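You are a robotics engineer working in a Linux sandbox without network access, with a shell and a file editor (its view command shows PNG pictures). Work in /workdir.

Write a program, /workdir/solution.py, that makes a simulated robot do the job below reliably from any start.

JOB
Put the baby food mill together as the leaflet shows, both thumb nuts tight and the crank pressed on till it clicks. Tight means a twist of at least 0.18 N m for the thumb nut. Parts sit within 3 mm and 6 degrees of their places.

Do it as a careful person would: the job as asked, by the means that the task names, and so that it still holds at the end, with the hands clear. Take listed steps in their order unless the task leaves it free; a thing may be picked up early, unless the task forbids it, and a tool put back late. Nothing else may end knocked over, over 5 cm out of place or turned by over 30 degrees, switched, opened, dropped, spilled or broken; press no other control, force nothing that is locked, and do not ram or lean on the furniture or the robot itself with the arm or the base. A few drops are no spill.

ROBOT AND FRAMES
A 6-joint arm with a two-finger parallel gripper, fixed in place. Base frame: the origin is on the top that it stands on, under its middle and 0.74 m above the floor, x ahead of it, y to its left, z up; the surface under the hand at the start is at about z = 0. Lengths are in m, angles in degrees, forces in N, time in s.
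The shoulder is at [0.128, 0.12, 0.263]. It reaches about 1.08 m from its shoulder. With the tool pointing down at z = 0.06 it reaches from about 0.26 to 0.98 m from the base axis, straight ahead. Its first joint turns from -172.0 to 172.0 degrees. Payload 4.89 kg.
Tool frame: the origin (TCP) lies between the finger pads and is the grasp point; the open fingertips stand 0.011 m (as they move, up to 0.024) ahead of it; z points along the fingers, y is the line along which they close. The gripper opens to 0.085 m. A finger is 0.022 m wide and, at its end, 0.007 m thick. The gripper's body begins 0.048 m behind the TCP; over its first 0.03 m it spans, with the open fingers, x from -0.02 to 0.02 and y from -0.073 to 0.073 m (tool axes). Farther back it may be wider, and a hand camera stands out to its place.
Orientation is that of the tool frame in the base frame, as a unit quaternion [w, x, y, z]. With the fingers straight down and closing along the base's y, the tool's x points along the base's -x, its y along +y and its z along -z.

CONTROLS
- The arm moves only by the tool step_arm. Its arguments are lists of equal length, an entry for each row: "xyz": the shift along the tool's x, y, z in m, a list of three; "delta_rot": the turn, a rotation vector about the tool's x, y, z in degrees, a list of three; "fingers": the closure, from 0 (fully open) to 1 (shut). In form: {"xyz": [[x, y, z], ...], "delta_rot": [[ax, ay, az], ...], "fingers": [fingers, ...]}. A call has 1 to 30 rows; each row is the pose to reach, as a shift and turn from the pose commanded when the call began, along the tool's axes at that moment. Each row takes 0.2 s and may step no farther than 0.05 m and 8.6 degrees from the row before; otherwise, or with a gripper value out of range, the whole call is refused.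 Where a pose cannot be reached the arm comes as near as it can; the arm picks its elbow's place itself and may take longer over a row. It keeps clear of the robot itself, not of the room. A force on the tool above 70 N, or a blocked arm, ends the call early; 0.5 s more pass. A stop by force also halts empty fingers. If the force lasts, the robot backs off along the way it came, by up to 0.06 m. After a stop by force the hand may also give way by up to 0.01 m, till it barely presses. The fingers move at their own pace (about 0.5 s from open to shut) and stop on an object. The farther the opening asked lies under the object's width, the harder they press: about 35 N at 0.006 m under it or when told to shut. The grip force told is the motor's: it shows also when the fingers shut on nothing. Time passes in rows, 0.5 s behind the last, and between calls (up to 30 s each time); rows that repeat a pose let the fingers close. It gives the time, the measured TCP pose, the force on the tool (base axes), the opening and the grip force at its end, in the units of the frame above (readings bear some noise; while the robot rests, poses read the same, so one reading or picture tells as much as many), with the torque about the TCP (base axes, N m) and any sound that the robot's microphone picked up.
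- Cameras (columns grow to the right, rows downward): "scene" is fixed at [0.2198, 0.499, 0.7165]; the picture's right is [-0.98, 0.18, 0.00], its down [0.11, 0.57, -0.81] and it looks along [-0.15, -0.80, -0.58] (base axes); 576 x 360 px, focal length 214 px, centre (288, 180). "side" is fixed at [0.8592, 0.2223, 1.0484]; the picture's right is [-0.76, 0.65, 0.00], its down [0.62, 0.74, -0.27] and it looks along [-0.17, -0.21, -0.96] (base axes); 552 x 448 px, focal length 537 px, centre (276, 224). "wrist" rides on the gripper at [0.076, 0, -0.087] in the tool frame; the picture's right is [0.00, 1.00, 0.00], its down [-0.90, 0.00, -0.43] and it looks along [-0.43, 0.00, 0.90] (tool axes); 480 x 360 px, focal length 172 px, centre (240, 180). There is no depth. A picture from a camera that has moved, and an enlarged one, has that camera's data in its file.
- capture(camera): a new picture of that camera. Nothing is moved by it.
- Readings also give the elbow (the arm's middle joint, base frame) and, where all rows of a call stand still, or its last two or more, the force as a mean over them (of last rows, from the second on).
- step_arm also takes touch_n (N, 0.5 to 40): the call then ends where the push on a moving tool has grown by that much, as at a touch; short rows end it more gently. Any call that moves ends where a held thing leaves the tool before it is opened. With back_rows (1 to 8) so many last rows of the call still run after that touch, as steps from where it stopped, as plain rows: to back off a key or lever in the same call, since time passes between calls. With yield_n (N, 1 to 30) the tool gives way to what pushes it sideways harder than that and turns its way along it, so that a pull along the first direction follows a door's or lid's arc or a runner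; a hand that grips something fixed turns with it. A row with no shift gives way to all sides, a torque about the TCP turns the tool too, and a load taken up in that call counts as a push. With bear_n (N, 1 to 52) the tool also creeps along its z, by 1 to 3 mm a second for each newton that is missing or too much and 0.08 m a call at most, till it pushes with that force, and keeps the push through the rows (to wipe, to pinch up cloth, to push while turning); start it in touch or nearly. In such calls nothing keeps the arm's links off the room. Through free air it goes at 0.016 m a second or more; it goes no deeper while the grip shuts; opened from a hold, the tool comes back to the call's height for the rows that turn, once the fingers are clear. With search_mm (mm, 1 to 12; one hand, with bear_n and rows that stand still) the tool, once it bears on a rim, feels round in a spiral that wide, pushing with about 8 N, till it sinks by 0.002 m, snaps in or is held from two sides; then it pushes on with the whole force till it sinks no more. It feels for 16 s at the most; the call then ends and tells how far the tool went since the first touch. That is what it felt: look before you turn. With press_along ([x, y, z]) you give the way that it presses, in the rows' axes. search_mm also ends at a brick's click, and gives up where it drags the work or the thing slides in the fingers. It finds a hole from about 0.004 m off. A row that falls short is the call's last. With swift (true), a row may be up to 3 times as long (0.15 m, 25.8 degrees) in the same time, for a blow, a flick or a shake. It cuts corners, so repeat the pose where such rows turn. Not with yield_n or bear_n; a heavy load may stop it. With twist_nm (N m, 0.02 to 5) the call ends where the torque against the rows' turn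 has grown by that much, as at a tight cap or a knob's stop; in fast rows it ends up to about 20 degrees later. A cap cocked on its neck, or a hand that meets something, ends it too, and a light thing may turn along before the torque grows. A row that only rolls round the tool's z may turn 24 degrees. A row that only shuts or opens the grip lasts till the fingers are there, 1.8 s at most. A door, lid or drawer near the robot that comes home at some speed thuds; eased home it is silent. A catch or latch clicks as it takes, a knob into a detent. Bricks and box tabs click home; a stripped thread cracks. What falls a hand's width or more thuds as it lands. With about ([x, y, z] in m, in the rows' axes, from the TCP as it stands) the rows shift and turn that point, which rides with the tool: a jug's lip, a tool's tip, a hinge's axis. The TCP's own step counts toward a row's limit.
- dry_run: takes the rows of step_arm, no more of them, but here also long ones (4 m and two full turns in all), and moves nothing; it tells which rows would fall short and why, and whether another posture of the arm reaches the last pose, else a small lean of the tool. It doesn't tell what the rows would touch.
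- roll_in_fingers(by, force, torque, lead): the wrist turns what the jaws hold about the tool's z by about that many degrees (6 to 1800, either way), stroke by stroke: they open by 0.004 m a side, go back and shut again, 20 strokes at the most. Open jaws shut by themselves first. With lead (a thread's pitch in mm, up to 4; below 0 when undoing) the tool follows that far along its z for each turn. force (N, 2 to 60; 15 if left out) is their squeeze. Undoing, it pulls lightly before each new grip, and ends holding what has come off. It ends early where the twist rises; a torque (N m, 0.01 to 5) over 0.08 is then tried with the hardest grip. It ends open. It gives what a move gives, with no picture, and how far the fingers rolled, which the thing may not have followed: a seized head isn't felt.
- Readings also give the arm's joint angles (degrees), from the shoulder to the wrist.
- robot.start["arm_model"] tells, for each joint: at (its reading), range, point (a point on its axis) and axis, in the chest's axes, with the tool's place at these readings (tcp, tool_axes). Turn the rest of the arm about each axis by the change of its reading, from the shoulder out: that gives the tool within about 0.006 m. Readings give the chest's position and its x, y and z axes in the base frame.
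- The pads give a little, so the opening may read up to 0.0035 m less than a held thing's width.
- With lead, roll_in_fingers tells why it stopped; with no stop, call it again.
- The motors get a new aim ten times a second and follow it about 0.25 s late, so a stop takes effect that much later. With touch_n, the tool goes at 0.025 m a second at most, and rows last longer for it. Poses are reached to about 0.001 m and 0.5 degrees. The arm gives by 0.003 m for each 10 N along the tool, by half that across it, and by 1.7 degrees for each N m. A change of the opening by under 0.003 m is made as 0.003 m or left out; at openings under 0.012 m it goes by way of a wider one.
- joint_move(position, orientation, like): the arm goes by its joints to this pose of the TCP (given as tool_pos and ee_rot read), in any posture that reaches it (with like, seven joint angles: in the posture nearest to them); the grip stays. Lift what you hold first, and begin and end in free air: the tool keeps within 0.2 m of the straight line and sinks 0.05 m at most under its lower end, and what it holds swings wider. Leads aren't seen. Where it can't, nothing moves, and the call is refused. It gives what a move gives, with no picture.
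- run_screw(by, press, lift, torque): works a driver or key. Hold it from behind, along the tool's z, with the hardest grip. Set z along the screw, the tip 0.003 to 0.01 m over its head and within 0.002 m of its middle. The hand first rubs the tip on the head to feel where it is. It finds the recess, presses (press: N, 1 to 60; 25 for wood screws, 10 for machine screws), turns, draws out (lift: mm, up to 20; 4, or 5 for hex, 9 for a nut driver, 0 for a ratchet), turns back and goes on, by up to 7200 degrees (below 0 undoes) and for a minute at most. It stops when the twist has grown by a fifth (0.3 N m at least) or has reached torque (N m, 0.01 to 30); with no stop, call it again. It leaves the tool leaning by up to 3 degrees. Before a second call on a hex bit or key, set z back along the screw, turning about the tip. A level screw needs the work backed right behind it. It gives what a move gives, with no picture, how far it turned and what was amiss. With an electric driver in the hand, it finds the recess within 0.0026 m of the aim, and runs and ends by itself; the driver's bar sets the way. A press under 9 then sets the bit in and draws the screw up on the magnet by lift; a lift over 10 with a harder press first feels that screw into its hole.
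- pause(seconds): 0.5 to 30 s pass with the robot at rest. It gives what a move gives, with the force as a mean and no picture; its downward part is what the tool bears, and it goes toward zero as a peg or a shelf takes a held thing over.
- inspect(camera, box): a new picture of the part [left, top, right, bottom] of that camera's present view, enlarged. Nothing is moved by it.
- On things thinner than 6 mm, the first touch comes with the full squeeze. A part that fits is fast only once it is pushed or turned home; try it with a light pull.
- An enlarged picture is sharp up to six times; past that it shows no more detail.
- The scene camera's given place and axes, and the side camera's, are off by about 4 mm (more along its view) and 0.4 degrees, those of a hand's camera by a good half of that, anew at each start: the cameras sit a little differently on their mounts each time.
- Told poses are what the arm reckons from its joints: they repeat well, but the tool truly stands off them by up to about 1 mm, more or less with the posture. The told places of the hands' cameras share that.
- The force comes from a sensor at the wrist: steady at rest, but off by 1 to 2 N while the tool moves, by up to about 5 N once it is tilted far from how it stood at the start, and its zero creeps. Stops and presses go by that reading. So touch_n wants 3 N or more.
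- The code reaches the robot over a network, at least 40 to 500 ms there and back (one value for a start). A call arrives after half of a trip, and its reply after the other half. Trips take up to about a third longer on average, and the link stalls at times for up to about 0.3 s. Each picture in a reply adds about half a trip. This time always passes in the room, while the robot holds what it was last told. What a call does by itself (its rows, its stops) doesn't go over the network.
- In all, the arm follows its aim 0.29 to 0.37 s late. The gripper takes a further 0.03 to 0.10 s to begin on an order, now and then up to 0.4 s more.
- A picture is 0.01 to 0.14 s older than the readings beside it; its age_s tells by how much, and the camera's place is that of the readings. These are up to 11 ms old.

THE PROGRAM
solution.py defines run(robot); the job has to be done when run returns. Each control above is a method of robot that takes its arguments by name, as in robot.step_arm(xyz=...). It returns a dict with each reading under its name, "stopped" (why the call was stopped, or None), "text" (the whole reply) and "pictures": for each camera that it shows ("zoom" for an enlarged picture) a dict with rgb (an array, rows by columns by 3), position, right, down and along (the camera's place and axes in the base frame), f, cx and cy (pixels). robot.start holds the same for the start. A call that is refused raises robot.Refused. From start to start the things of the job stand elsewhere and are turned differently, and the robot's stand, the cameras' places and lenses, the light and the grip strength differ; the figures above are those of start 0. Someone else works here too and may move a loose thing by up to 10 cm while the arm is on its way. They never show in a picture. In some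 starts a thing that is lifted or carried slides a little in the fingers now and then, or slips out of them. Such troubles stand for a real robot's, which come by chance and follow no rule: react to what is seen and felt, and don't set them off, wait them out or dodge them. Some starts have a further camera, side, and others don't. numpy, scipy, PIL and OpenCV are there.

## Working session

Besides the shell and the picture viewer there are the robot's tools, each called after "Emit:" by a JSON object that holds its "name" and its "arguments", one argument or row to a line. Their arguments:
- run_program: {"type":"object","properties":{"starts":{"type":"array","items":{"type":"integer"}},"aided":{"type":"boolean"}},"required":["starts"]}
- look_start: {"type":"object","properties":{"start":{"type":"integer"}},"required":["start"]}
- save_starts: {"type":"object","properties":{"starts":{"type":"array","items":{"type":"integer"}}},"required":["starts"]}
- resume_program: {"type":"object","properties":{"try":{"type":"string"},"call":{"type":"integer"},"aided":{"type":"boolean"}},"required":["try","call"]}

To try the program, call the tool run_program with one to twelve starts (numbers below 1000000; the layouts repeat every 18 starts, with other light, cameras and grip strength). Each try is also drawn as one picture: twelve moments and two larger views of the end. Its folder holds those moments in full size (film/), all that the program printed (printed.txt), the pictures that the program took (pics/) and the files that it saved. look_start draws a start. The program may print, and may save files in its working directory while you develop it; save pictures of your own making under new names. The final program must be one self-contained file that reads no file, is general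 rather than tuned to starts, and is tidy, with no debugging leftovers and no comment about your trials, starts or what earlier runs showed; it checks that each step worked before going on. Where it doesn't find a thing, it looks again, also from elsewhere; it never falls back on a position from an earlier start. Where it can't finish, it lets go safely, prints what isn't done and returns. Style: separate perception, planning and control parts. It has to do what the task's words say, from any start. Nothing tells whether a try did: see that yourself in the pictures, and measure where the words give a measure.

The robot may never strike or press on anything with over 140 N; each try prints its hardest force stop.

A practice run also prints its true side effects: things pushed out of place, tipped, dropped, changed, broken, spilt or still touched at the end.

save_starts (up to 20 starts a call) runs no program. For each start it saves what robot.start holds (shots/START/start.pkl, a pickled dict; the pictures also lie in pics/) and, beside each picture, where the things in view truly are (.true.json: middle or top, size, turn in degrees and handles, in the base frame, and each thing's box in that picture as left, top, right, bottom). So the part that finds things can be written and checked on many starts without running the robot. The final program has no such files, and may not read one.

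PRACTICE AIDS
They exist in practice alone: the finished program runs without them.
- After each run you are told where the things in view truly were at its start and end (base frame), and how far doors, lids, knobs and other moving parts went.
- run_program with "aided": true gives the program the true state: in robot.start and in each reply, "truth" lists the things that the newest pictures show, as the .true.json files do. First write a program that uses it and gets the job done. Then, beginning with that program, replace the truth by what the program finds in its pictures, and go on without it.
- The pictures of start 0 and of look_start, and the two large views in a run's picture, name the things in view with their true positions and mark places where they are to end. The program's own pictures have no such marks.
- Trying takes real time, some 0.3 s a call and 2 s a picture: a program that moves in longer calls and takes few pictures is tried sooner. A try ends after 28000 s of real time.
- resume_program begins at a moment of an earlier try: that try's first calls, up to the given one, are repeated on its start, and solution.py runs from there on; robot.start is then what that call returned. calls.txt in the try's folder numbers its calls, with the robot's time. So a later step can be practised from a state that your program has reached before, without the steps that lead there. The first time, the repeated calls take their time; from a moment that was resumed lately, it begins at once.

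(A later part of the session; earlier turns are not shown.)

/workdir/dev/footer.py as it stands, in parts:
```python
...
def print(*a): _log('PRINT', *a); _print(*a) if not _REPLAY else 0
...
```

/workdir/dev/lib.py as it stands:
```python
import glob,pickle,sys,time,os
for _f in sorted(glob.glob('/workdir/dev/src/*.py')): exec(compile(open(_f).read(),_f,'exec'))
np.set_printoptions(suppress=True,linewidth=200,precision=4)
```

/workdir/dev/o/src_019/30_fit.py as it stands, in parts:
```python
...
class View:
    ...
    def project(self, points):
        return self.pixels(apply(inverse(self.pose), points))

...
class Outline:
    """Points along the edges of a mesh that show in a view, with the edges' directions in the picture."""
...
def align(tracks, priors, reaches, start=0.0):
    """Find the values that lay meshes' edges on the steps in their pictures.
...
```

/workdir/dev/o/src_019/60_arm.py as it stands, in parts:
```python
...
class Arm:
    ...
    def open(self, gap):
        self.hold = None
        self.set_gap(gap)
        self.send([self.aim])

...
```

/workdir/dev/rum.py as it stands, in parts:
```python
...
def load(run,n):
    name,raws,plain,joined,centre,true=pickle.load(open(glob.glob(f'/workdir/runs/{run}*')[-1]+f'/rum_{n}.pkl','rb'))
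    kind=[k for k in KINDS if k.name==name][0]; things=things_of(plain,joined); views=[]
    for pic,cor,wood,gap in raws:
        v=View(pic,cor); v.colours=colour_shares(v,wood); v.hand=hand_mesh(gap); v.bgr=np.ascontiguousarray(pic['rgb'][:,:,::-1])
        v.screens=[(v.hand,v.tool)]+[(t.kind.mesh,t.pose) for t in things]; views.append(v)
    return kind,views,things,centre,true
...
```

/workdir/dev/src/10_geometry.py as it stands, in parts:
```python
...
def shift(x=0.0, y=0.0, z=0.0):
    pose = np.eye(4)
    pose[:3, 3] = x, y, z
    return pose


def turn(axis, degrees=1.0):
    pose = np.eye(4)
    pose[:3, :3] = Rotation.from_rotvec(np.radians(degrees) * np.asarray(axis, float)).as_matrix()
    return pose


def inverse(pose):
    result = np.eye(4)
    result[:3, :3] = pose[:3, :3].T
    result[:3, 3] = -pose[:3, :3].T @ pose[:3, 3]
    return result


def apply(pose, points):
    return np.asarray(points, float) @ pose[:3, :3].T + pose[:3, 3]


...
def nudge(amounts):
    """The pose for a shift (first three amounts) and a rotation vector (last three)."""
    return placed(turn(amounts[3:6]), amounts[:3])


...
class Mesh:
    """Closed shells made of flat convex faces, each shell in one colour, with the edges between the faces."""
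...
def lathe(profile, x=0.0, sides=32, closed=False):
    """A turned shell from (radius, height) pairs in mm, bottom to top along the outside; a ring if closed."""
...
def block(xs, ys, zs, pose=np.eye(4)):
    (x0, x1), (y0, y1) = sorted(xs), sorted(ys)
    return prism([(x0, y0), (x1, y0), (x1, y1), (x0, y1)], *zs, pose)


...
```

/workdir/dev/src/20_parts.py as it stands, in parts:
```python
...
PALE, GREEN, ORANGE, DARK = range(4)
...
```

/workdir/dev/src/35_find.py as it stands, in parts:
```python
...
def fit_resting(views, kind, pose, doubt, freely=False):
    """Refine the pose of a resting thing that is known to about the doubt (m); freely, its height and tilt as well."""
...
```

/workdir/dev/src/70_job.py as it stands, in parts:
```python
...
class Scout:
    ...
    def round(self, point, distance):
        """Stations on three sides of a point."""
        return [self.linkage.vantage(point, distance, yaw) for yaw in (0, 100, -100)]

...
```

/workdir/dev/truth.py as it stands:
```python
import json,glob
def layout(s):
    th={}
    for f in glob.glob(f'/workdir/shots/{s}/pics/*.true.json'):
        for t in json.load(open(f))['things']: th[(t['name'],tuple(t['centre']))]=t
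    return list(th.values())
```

View /workdir/dev/a.png

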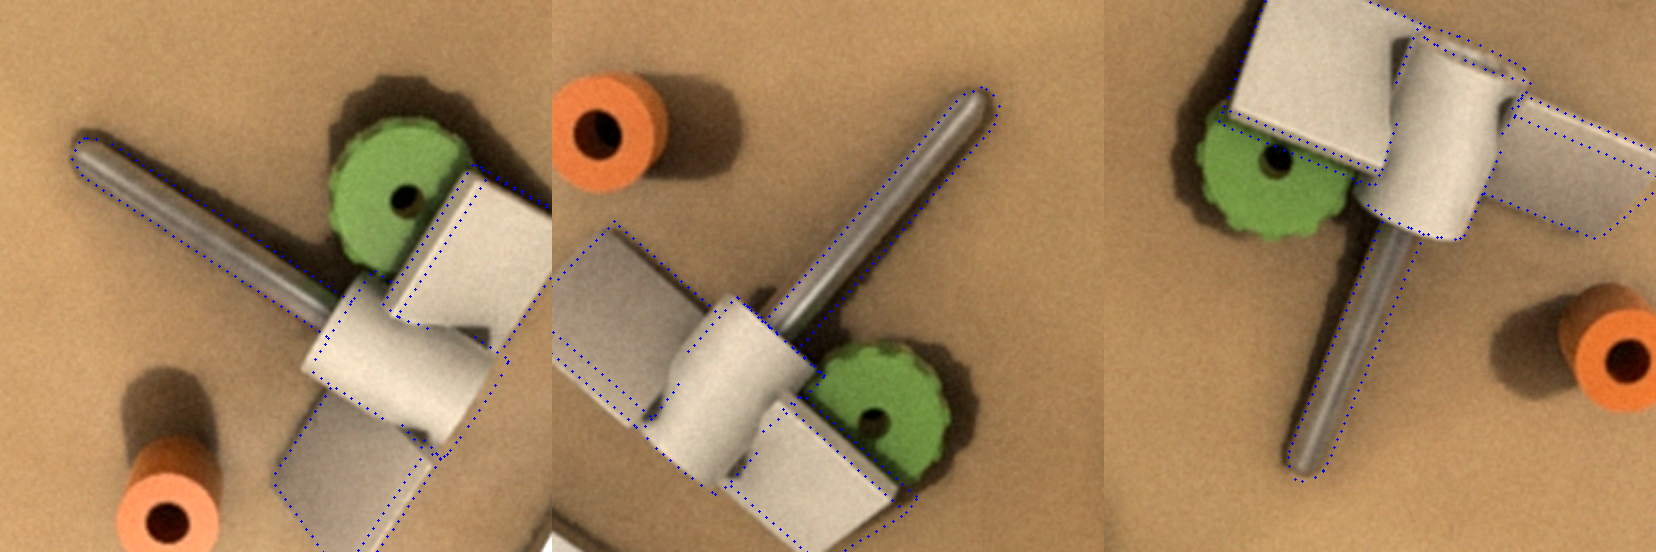

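```bash
cd /workdir/dev && cat > t12.py <<'EOF'
from rum import *
from rum import _p
kind,views,things,centre,true=load('020_start2',204)
_,v2,_,_,_=load('020_start2',197)
views+=v2
for v in views: v.screens=v.screens[:1]
g=pickle.load(open('o/paddle_pose.pkl','rb')); print(apply(g,kind.middle),g[2,:3])
best=None
for dz in (0,-.004,-.008):
  for roll in (-10,0,10):
    p,f=fit_resting(views,kind,shift(z=dz)@g@turn(Z,roll),.004,True); p,f=fit_resting(views,kind,p,.002,True); print(dz,roll,np.round(apply(p,kind.middle)*1e3,1),p[2,:3],'%.2f'%f.support)
    if best is None or f.support>best[0]: best=(f.support,p)
p=best[1]; T=[]
for v in views[:3]:
    c=v.project(apply(p,[0,0,.035])).astype(int); x0,y0=np.clip(c-120,0,[240,120])
    im=cv2.resize(v.bgr[y0:y0+240,x0:x0+240],None,fx=2.3,fy=2.3,interpolation=cv2.INTER_CUBIC); im=np.clip(im*1.3,0,255).astype(np.uint8)
    for q in Outline(kind.mesh,inverse(v.pose)@p,v,700,4).pixels: cv2.circle(im,tuple(np.round((q-[x0,y0]+.5)*2.3).astype(int)),1,(255,0,0),-1)
    T.append(im)
cv2.imwrite('a.png',np.hstack(T))
EOF
python t12.py
```

```text
[ 0.6521 -0.2071  0.0157] [-0.0364  0.9892 -0.1417]
0 -10 [ 652.2 -207.1   15. ] [-0.0731  0.9871 -0.1426] 0.53
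0 0 [ 652.2 -207.1   15.2] [-0.0724  0.9872 -0.1423] 0.54
0 10 [ 652.1 -207.1   15.4] [-0.0593  0.9879 -0.1433] 0.51
-0.004 -10 [ 652.2 -207.1   15. ] [-0.0724  0.9871 -0.1426] 0.54
-0.004 0 [ 652.2 -207.1   15.1] [-0.0715  0.9872 -0.1423] 0.54
-0.004 10 [ 652.2 -207.1   15.2] [-0.0717  0.9872 -0.1422] 0.54
-0.008 -10 [ 652.2 -207.1   15. ] [-0.0697  0.9873 -0.1425] 0.53
-0.008 0 [ 652.2 -207.1   14.9] [-0.0713  0.9872 -0.1428] 0.54
-0.008 10 [ 652.2 -207.1   15.1] [-0.0709  0.9873 -0.1424] 0.54
```

```bash
cd /workdir/dev && python - <<'EOF'
from truth import layout
seen=set()
for t in layout(0):
    if t['name'] not in seen: seen.add(t['name']); print(t['name'],t['size'],t.get('foot_top_z'))
EOF
cat > t12.py <<'EOF'
from rum import *
from rum import _p
kind,views,things,centre,true=load('020_start2',204)
_,v2,_,_,_=load('020_start2',197)
views+=v2
for v in views: v.screens=v.screens[:1]
g=pickle.load(open('o/paddle_pose.pkl','rb'))
def mesh(w=18,t=2,a=35,zc=13,x1=37.2):
    return Mesh((PALE, lathe([(11, 0), (11, 30)], sides=24), lathe([(4, 30), (4, 84.5), (2.2, 88)], sides=16),
    *[block((8.7, x1), (-w, w), (-t, t), turn(Z, yaw) @ shift(z=zc/1e3) @ turn(X, -a)) for yaw in (0, 180)]))
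def fit(m):
    fr=shift(*apply(g,kind.middle)); piv=shift(0,0.028,.112)
    mv=lambda x: fr@nudge(x)@inverse(fr)@g
    tr=[(m,v,lambda x,e=inverse(v.pose): piv@turn([x[6],x[7],0])@inverse(piv)@e@mv(x)) for v in views]
    f=align(tr,np.array([.003,.003,.005,5,5,5,.5,.5]),[.003,.002,.001,.0007,.0007]); return f,mv(f.values)
P=dict(w=18,t=2,a=35,zc=13,x1=37.2); f,p=fit(mesh(**P)); print(f.support,apply(p,kind.middle),p[2,:3],f.values[6:]); best=f.support
for it in range(2):
  for k,d in (('w',1),('a',4),('t',.5),('zc',1),('x1',.6)):
    for s in (1,-1):
      while True:
        Q=dict(P); Q[k]+=s*d/(1+it); f,p=fit(mesh(**Q))
        if f.support>best+.003: best=f.support; P=Q; print(P,'%.3f'%best,apply(p,kind.middle),p[2,:3],f.values[6:])
        else: break
EOF
python t12.py
```

```text
food mill pot [0.2, 0.15, 0.142] [0.0, 0.142]
mill hopper [0.204, 0.133, 0.065] [0.0, 0.065]
sieve disc [0.088, 0.088, 0.018] [0.0, 0.018]
mill paddle [0.074, 0.036, 0.088] [0.0, 0.088]
pressure sleeve [0.019, 0.019, 0.029] [0.0, 0.029]
bridge bar [0.2, 0.024, 0.008] [0.0, 0.008]
thumb nut [0.028, 0.028, 0.016] [0.0, 0.016]
mill crank [0.07, 0.022, 0.04] [0.0, 0.04]
food mill leaflet [0.42, 0.193, 0.265] [0.0, 0.265]
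0.695201037613489 [ 0.6521 -0.207   0.0124] [-0.041   0.9859 -0.1624] [-0.1013 -0.3055]
{'w': 18, 't': 2, 'a': 35, 'zc': 12.0, 'x1': 37.2} 0.729 [ 0.6525 -0.2077  0.0119] [-0.0308  0.9867 -0.1599] [-0.0731 -0.3109]
{'w': 18.5, 't': 2, 'a': 35, 'zc': 12.0, 'x1': 37.2} 0.748 [ 0.6523 -0.2078  0.0119] [-0.0298  0.9893 -0.1429] [-0.0916 -0.3171]
{'w': 18.5, 't': 2, 'a': 35, 'zc': 12.0, 'x1': 36.900000000000006} 0.756 [ 0.6522 -0.2078  0.013 ] [-0.0305  0.9899 -0.1383] [-0.0465 -0.3284]
```

```bash
cd /workdir; ls; ls dev; wc -l dev/src/*.py; cat dev/build.sh
```

```text
dev
pics
runs
shots
solution.py
start0
a.png
b.png
brief.py
build.sh
calls.py
cals.pkl
cals2.pkl
col.py
dims.py
e.py
e1.py
e2.py
e3.py
footer.py
g.py
l.sh
leaf.py
lib.py
list.py
m.py
m_scene0.png
m_scene1.png
m_side0.png
m_side1.png
m_wrist0.png
m_wrist1.png
mont.py
nutfit.py
o
old_fit.py
pads.py
pads2.py
pads3.py
rum.py
s.sh
src
sub.py
t1.py
t10.py
t11.py
t12.py
t2.py
t3.py
t4.py
t5.py
t6.py
t7.py
t8.py
t9.py
t_find.py
truth.py
x1.py
x2.py
xd.py
xlib.py
  199 dev/src/10_geometry.py
  266 dev/src/20_parts.py
  197 dev/src/30_fit.py
  126 dev/src/35_find.py
  124 dev/src/37_rummage.py
  169 dev/src/40_eyes.py
  222 dev/src/50_plan.py
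  112 dev/src/60_arm.py
  332 dev/src/70_job.py
 1747 total
cd /workdir/dev; if [ "$1" = final ]; then for f in src/*.py; do cat $f; [ $f != src/70_job.py ] && echo; done > ../solution.py; else cat src/*.py footer.py $1 > ../solution.py; fi; python -m py_compile ../solution.py; rm -rf ../__pycache__
```

```bash
cd /workdir/dev; cat src/10_geometry.py src/20_parts.py
```

```text
"""Puts a baby food mill together: hopper, sieve disc, paddle, sleeve, bridge bar, two thumb nuts and crank.

The parts are found with the wrist camera, by their colours and by fitting their edges to its pictures.
"""
import itertools
from dataclasses import dataclass
from functools import cached_property

import cv2
import numpy as np
from scipy.spatial import cKDTree
from scipy.spatial.transform import Rotation


class Mishap(Exception):
    """Something went wrong that another attempt may mend."""


class Dropped(Mishap):
    """The held part has left the fingers."""


# =====================================================================================
# Geometry: a pose is a 4 x 4 matrix; lengths are in m and angles in degrees
# =====================================================================================

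X, Y, Z = np.eye(3)
MM = 0.001


def shift(x=0.0, y=0.0, z=0.0):
    pose = np.eye(4)
    pose[:3, 3] = x, y, z
    return pose


def turn(axis, degrees=1.0):
    pose = np.eye(4)
    pose[:3, :3] = Rotation.from_rotvec(np.radians(degrees) * np.asarray(axis, float)).as_matrix()
    return pose


def inverse(pose):
    result = np.eye(4)
    result[:3, :3] = pose[:3, :3].T
    result[:3, 3] = -pose[:3, :3].T @ pose[:3, 3]
    return result


def apply(pose, points):
    return np.asarray(points, float) @ pose[:3, :3].T + pose[:3, 3]


def placed(pose, position):
    """The same orientation at another position."""
    result = pose.copy()
    result[:3, 3] = position
    return result


def nudge(amounts):
    """The pose for a shift (first three amounts) and a rotation vector (last three)."""
    return placed(turn(amounts[3:6]), amounts[:3])


def rotation_vector(pose):
    return np.degrees(Rotation.from_matrix(pose[:3, :3]).as_rotvec())


def between(a, b, share):
    """The pose that lies this share of the straight way from a to b."""
    return placed(a @ turn(rotation_vector(inverse(a) @ b), share), a[:3, 3] + share * (b[:3, 3] - a[:3, 3]))


def strides(a, b, length, angle):
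    """How many strides of that length and angle lie between two poses."""
    return max(norm(b[:3, 3] - a[:3, 3]) / length, norm(rotation_vector(inverse(a) @ b)) / angle)


def heading(vector):
    return float(np.degrees(np.arctan2(vector[1], vector[0])))


def tilt_of(pose):
    return float(np.degrees(np.arccos(np.clip(pose[2, 2], -1, 1))))


def wrap(degrees, period=360.0):
    return (degrees + period / 2) % period - period / 2


def norm(vectors):
    return np.linalg.norm(vectors, axis=-1)


def unit(vectors):
    return vectors / np.maximum(norm(vectors), 1e-12)[..., None]


def ramp(values, low, high):
    return np.clip((values - low) / (high - low), 0, 1)


class Mesh:
    """Closed shells made of flat convex faces, each shell in one colour, with the edges between the faces."""

    CREASE = np.cos(np.radians(28))

    def __init__(self, *coloured):
        self.shells = [(colour, shell) for colour, *shells in coloured for shell in shells]
        vertices, faces, colours = [], [], []
        for colour, (points, polygons) in self.shells:
            faces += [[len(vertices) + i for i in polygon] for polygon in polygons]
            colours += [colour] * len(polygons)
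            vertices += list(points)
        self.vertices = points = np.array(vertices, float)
        self.normals = unit(np.array([np.cross(points[face], np.roll(points[face], -1, 0)).sum(0) for face in faces]))
        self.anchors = points[[face[0] for face in faces]]
        fans = np.array([(face[0], face[k], face[k + 1], i)
                         for i, face in enumerate(faces) for k in range(1, len(face) - 1)])
        self.triangles, self.owners = fans[:, :3], fans[:, 3]
        self.colours = np.array(colours)[self.owners]
        sides = {}
        for i, face in enumerate(faces):
            for a, b in zip(face, face[1:] + face[:1]):
                sides.setdefault((min(a, b), max(a, b)), []).append(i)
        self.edges = np.array(list(sides))
        self.flanks = np.array([(pair[0], pair[-1]) for pair in sides.values()])
        bend = (self.normals[self.flanks[:, 0]] * self.normals[self.flanks[:, 1]]).sum(1)
        self.creased = (bend < self.CREASE) | (self.flanks[:, 0] == self.flanks[:, 1])

    def joined(self, other, pose):
        """This mesh with another one fixed to it at a pose."""
        moved = [(colour, (apply(pose, points), polygons)) for colour, (points, polygons) in other.shells]
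        return Mesh(*self.shells, *moved)

    def facing(self, to_camera):
        eye = inverse(to_camera)[:3, 3]
        return ((eye - self.anchors) * self.normals).sum(1) > 0

    def drawn_edges(self, to_camera):
        """The edges that a line drawing from this side would hold, hidden ones included."""
        front = self.facing(to_camera)[self.flanks]
        return self.edges[(front[:, 0] != front[:, 1]) | (front[:, 0] & self.creased)]

    def front_triangles(self, to_camera):
        """The camera-frame corners and the colours of the triangles that face a camera."""
        front = self.facing(to_camera)[self.owners]
        return apply(to_camera, self.vertices)[self.triangles[front]], self.colours[front]

    def scatter(self, spacing):
        """Points spread over the surface, with the triangles that they lie on."""
        corners = self.vertices[self.triangles]
        areas = norm(np.cross(corners[:, 1] - corners[:, 0], corners[:, 2] - corners[:, 0])) / 2
        chance = np.random.default_rng(0)
        which = chance.choice(len(areas), int(8 * areas.sum() / spacing ** 2), p=areas / areas.sum())
        points = (corners[which] * chance.dirichlet(np.ones(3), len(which))[:, :, None]).sum(1)
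        keep = np.unique(np.round(points / spacing), axis=0, return_index=True)[1]
        return points[keep], which[keep]


def lathe(profile, x=0.0, sides=32, closed=False):
    """A turned shell from (radius, height) pairs in mm, bottom to top along the outside; a ring if closed."""
    angles = np.arange(sides) * 2 * np.pi / sides
    points = [(x + r * np.cos(a), r * np.sin(a), z) for r, z in profile for a in angles]
    rings = len(profile)
    polygons = [[i * sides + k, i * sides + (k + 1) % sides,
                 (i + 1) % rings * sides + (k + 1) % sides, (i + 1) % rings * sides + k]
                for i in range(rings if closed else rings - 1) for k in range(sides)]
    if not closed:
        polygons += [list(range(sides))[::-1], list(range((rings - 1) * sides, rings * sides))]
    return np.array(points) * MM, polygons


def prism(outline, low, high, pose=np.eye(4)):
    """An upright shell over a convex, counter-clockwise outline in mm."""
    n = len(outline)
    points = [(x, y, z) for z in (low, high) for x, y in outline]
    polygons = [[k, (k + 1) % n, n + (k + 1) % n, n + k] for k in range(n)]
    return apply(pose, np.array(points) * MM), polygons + [list(range(n))[::-1], list(range(n, 2 * n))]


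def block(xs, ys, zs, pose=np.eye(4)):
    (x0, x1), (y0, y1) = sorted(xs), sorted(ys)
    return prism([(x0, y0), (x1, y0), (x1, y1), (x0, y1)], *zs, pose)


def mouth(radius, x, z, sides=24):
    """The mouth of an upright hole: one face that shows as a circle, from below if it is at the foot."""
    angles = np.arange(sides) * (2 if z else -2) * np.pi / sides
    return np.array([(x + radius * np.cos(a), radius * np.sin(a), z) for a in angles]) * MM, [list(range(sides))]


def rounded(half_x, half_y, radius, steps=5):
    """The outline of a rectangle with round corners."""
    corners = [(1, 1), (-1, 1), (-1, -1), (1, -1)]
    return [(sx * (half_x - radius) + radius * np.cos(a), sy * (half_y - radius) + radius * np.sin(a))
            for i, (sx, sy) in enumerate(corners) for a in np.linspace(i, i + 1, steps + 1) * np.pi / 2]


# =====================================================================================
# Models: the hand, the parts of the mill, and the leaflet's steps
# =====================================================================================

PALE, GREEN, ORANGE, DARK = range(4)
DOWN = turn(Y, 180)
FULL_GAP = 0.085
SPARE_GAP = 0.014
STUD_X = 82


def camera_mount():
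    """The wrist camera's design pose in the tool frame."""
    cos, sin = np.cos(np.radians(25.5)), np.sin(np.radians(25.5))
    return np.array([[0, -cos, -sin, 0.0757], [1, 0, 0, 0], [0, -sin, cos, -0.0864], [0, 0, 0, 1]])


MOUNT = camera_mount()
OPEN_PADS = Mesh((DARK, *[block((-10.92, 10.92), (side * near, side * far), (-25.93, 7.92))
                          for side in (-1, 1) for near, far in ((42.62, 44.14), (44.14, 49.23))]))


def fingertip(gap):
    """How far the fingertips stand ahead of the TCP at this opening."""
    return np.sqrt(0.0575 ** 2 - (gap / 2 - 0.0057) ** 2) - 0.033


def finger_spans(gap):
    """The x, y and z spans in mm, in the tool frame, of boxes round the pads and the links that carry them."""
    inner, tip = gap / 2 / MM, fingertip(gap) / MM
    one = [((-11, 11), (inner, inner + 7.5), (tip - 38, tip)),
           ((-14, 14), (inner + 2, inner + 15), (tip - 45, tip - 28)),
           ((-20, 20), (inner, inner + 32), (tip - 70, tip - 42))]
    return one + [(xs, (-ys[1], -ys[0]), zs) for xs, ys, zs in one]


BODY_SPANS = [((-20, 20), (-73, 73), (-78, -48)), ((-42, 42), (-73, 73), (-160, -70)),
              ((40, 105), (-32, 32), (-130, -68))]


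def hand_mesh(gap):
    """What the wrist camera sees of the hand."""
    palm = [((-36, 36), (-40, 40), (-100, -66)), ((-20, 20), (-80, 80), (-100, -55))]
    return Mesh((DARK, *[block(*spans) for spans in finger_spans(gap) + palm]))


@dataclass(eq=False)
class Grasp:
    """The tool's pose in a part's frame, the width between the pads, and how much it is to be avoided.

    Only a true grasp holds the part well enough to put it on its pins.
    """

    tool: np.ndarray
    width: float
    cost: float
    true: bool = False


def grasps_from_above(tip, width, yaws, pitches=(0, 10, -10, 20, -20), lean=0):
    """Grasps across y with the fingertips down at a point (mm), turned by each yaw about the part's axis."""
    width *= MM
    return [Grasp(turn(Z, yaw) @ shift(*np.array(tip) * MM) @ turn(X, lean) @ DOWN @ turn(Z, flip)
                  @ shift(z=-0.011 * abs(np.sin(np.radians(pitch)))) @ turn(Y, pitch) @ shift(z=-fingertip(width)),
                  width, abs(pitch) / 10, True)
            for yaw in yaws for flip in (0, 180) for pitch in pitches]


def grasps_aslant(middle, width, reach, yaws, slants=(30, 45, 60, 75, 90)):
    """Grasps across y, slanted from an upright line through a point (mm); they serve to stand a lying part up.

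    The corners of the pads pass that line by the reach (mm).
    """
    width *= MM
    result = []
    for yaw, slant, flip in itertools.product(yaws, slants, (0, 180)):
        corner = 0.011 * np.cos(np.radians(slant))
        tip = shift(*np.array(middle) * MM) @ turn(Z, yaw) @ shift(corner - reach * MM, 0, -corner)
        result.append(Grasp(tip @ turn(Y, slant) @ DOWN @ turn(Z, flip) @ shift(z=-fingertip(width)),
                            width, 3 + abs(slant - 45) / 15))
    return result


def makeshift(grasps, pose):
    """The same grasps moved by a pose; they only serve to take a part from an awkward place."""
    return [Grasp(pose @ grasp.tool, grasp.width, grasp.cost + 3) for grasp in grasps]


def overturned(height):
    """The pose that stands a part of this height (mm) on its head."""
    return shift(z=height * MM) @ turn(X, 180)


@dataclass(eq=False)
class Kind:
    """A kind of thing: its shape, the turn after which it looks the same (0 if round), and how to take it.

    Tumbles are the turns that lay it down in other ways; marks are points at which it is printed in green.
    A reversible thing is the same either way up.
    """

    name: str
    mesh: Mesh
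    period: float
    grasps: tuple = ()
    tumbles: tuple = ()
    marks: tuple = ()
    reversible: bool = False

    @cached_property
    def size(self):
        return float(np.ptp(self.mesh.vertices, axis=0).max())

    @cached_property
    def middle(self):
        return (self.mesh.vertices.min(0) + self.mesh.vertices.max(0)) / 2

    @cached_property
    def cloud(self):
        """Points that stand for its surface when clearances are reckoned."""
        spacing = float(np.clip(self.size / 30, 0.004, 0.012))
        corners = np.unique(np.round(self.mesh.vertices / spacing * 2), axis=0, return_index=True)[1]
        return np.concatenate([self.mesh.scatter(spacing)[0], self.mesh.vertices[corners]])

    @cached_property
    def skin(self):
        """Points that cover its surface closely, with their colours."""
        points, triangles = self.mesh.scatter(0.002)
        return points, self.mesh.colours[triangles]

    def alike(self, a, b):
        """Whether two poses are much the same for a thing of this shape."""
        off = inverse(a) @ b
        tilt = min(tilt_of(off), 180 - tilt_of(off)) if self.reversible else tilt_of(off)
        yaw = wrap(heading(off[:3, 0]), self.period) if self.period else 0
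        return norm(apply(off, self.middle) - self.middle) < 0.004 + self.size / 25 and max(tilt, abs(yaw)) < 15

    def plainest(self, pose):
        """The plainest pose that looks the same: the right way up, and exactly at rest if it nearly is."""
        if self.reversible and tilt_of(pose) > 90:
            pose = pose @ overturned(2 * self.middle[2] / MM)
        if not self.period:
            pose = pose @ turn(Z, heading(pose[2, :3]) - 90)
        for rest in self.rests:
            level = shift(*apply(pose, self.middle)[:2]) @ turn(Z, heading((pose @ inverse(rest))[:3, 0])) @ rest
            if norm(apply(level, self.cloud) - apply(pose, self.cloud)).max() < 0.002:
                return level
        return pose

    @cached_property
    def rests(self):
        """The poses in which it can stand or lie on a level top with its middle over the origin, upright first."""
        turned = [(pose, apply(pose, self.mesh.vertices)) for pose in (np.eye(4), *self.tumbles)]
        return [placed(pose, [*-apply(pose, self.middle)[:2], -points[:, 2].min()]) for pose, points in turned]


@dataclass(eq=False)
class Thing:
    kind: Kind
    pose: np.ndarray

    @property
    def middle(self):
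        return apply(self.pose, self.kind.middle)

    @property
    def cloud(self):
        return apply(self.pose, self.kind.cloud)


ANY_YAW = tuple(range(0, 360, 15))
HALF_YAWS = ANY_YAW[:12]

PAGE = shift(0, -0.0965, 0.004) @ turn(X, 59.7)
LEAFLET = Kind("leaflet", Mesh((PALE, block((-210.5, 210.5), (-2.8, 300), (-3, 0), PAGE))), 360,
               marks=tuple(apply(PAGE, [x * MM, y * MM, 0]) for x, y in ((-54, 232), (-134, 123), (-176, 128))))

POT = Kind("pot", Mesh((
    PALE, prism(rounded(100, 75, 38.5), 0, 11.2),
    lathe([(58.8, 11.2), (58.8, 65.5), (55, 65.5), (55, 11.2)], sides=48, closed=True),
    *[lathe([(9.3, 11.2), (9.3, 112)], x, 24) for x in (-STUD_X, STUD_X)],
    *[lathe([(3, 112), (3, 140.5), (2, 142)], x, 16) for x in (-STUD_X, STUD_X)])), 180)

HOPPER = Kind("hopper", Mesh(
    (GREEN, lathe([(38, 0), (48, 0), (48, 14), (66.4, 65), (63.6, 65), (45, 14), (45, 3), (38, 3)], 0, 48, True),
     *[block((side * 65, side * 102), (-13, 13), (53, 65)) for side in (-1, 1)],
     *[mouth(3.5, x, 65) for x in (-STUD_X, STUD_X)])), 180,
    grasps_from_above((0, 58, 46), 2.7, [base + yaw for base in (0, 180) for yaw in range(-45, 46, 15)],
                      (0, 10, -10), lean=-20))

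DISC = Kind("sieve disc", Mesh((
    PALE, lathe([(44, 0), (44, 2)], sides=48), lathe([(6, 2), (6, 16.4), (4.5, 18)], sides=24))), 0,
    grasps_from_above((0, 0, 4), 12, HALF_YAWS))

PADDLE = Kind("paddle", Mesh((
    PALE, lathe([(11, 0), (11, 30)], sides=24), lathe([(4, 30), (4, 84.5), (2.2, 88)], sides=16),
    *[block((8.7, 37.2), (-18, 18), (-2, 2), turn(Z, yaw) @ shift(z=0.013) @ turn(X, -35)) for yaw in (0, 180)])), 180,
    grasps_from_above((0, 0, 56), 8, HALF_YAWS)
    + grasps_aslant((0, 0, 50), 8, 6, ANY_YAW) + grasps_aslant((0, 0, 76), 8, 6, ANY_YAW[::2]))

SLEEVE = Kind("sleeve", Mesh((
    ORANGE, lathe([(9.5, 0), (9.5, 29)]), mouth(4.3, 0, 0), mouth(4.3, 0, 29))), 0,
    grasps_from_above((0, 0, 12), 19, HALF_YAWS) + grasps_aslant((0, 0, 20), 19, 6.5, ANY_YAW),
    (turn(X, 90),), reversible=True)

BAR_GRASPS = grasps_from_above((0, 0, 1.8), 24, [0], (0, 8, -8, 16, -16))
BAR = Kind("bridge bar", Mesh((
    PALE, block((-100, 100), (-12, 12), (0, 8)),
    *[mouth(radius, x, z) for radius, x in ((3.5, -STUD_X), (4.5, 0), (3.5, STUD_X)) for z in (0, 8)])), 180,
    BAR_GRASPS + [grasp for x in (-0.06, -0.03, 0.03, 0.06) for grasp in makeshift(BAR_GRASPS, shift(x))],
    reversible=True)

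NUT_GRASPS = grasps_from_above((0, 0, 3.5), 28, HALF_YAWS) + grasps_aslant((0, 0, 18), 28, 11.8, ANY_YAW)
NUT = Kind("thumb nut", Mesh((
    GREEN, lathe([(8, 0), (8, 5)], sides=24), lathe([(14.3, 5), (14.2, 14.2), (13.87, 15.2), (13.12, 16)]),
    mouth(3.25, 0, 0), mouth(3.25, 0, 16))), 0,
    NUT_GRASPS + makeshift(NUT_GRASPS, overturned(16)), (turn(X, 90), turn(X, 180)))

CRANK = Kind("crank", Mesh(
    (ORANGE, lathe([(11, 0), (11, 18), (9, 20)]), block((8, 49), (-8, 8), (1, 7.5)), lathe([(8, 1), (8, 7.5)], 49, 24)),
    (PALE, lathe([(5.8, 7.5), (10.5, 16), (10.5, 37.5), (8.5, 40)], 49))), 360,
    grasps_from_above((0, 0, 4), 22, [0]) + grasps_aslant((49, 0, 27), 21, 8, (90, -90))
    + makeshift(grasps_aslant((0, 0, 27), 21, 8, ANY_YAW[::2], (0, 30, 60, 90)), shift(0.049)),
    (turn(X, 90), turn(X, -90)))


@dataclass(eq=False)
class Step:
    """Where a part comes to rest in the pot's frame (mm), and how it gets there.

    It is centred on its guide. Rises count from the seat: at the edges its holes meet their pins, and at the clear
    rise it is above the whole mill. Fastening it takes it down by the travel.
    """

    name: str
    kind: Kind
    seat: tuple
    edges: tuple
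    clear: float
    guide: Kind = POT
    holes: tuple = ((0, 0, 0),)
    travel: float = 0.0

    @property
    def yaws(self):
        return (0, 180) if self.kind.period else ANY_YAW

    def misfit(self, seat, pose):
        """How far a pose is from a seat, or from the way on that fastening takes it; 1 is as much as may pass."""
        off = inverse(seat) @ pose
        rise = max(off[2, 3], -self.travel - off[2, 3])
        yaw = wrap(heading(off[:3, 0])) if self.kind.period else 0
        return max(norm(off[:2, 3]) / 0.0022, rise / 0.0022, tilt_of(off) / 3.5, abs(yaw) / 4.5)


STEPS = (
    Step("hopper on the studs", HOPPER, (0, 0, 59), (0.030,), 0.097, holes=((STUD_X, 0, 53), (-STUD_X, 0, 53))),
    Step("sieve disc in the hopper", DISC, (0, 0, 62), (0.011,), 0.094, HOPPER),
    Step("paddle on the disc's peg", PADDLE, (0, 0, 64), (0.016,), 0.092, DISC),
    Step("sleeve on the shaft", SLEEVE, (0, 0, 94.5), (0.0575,), 0.080, PADDLE),
    Step("bridge bar on the studs", BAR, (0, 0, 124), (0.028, 0.018), 0.050, holes=((STUD_X, 0, 0), (-STUD_X, 0, 0))),
    Step("first thumb nut tight", NUT, (STUD_X, 0, 137.5), (0.0045,), 0.032, travel=0.0055),
    Step("second thumb nut tight", NUT, (-STUD_X, 0, 137.5), (0.0045,), 0.032, travel=0.0055),
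    Step("crank pressed on", CRANK, (0, 0, 139.5), (0.0125,), 0.038, BAR, travel=0.0015),
)
```

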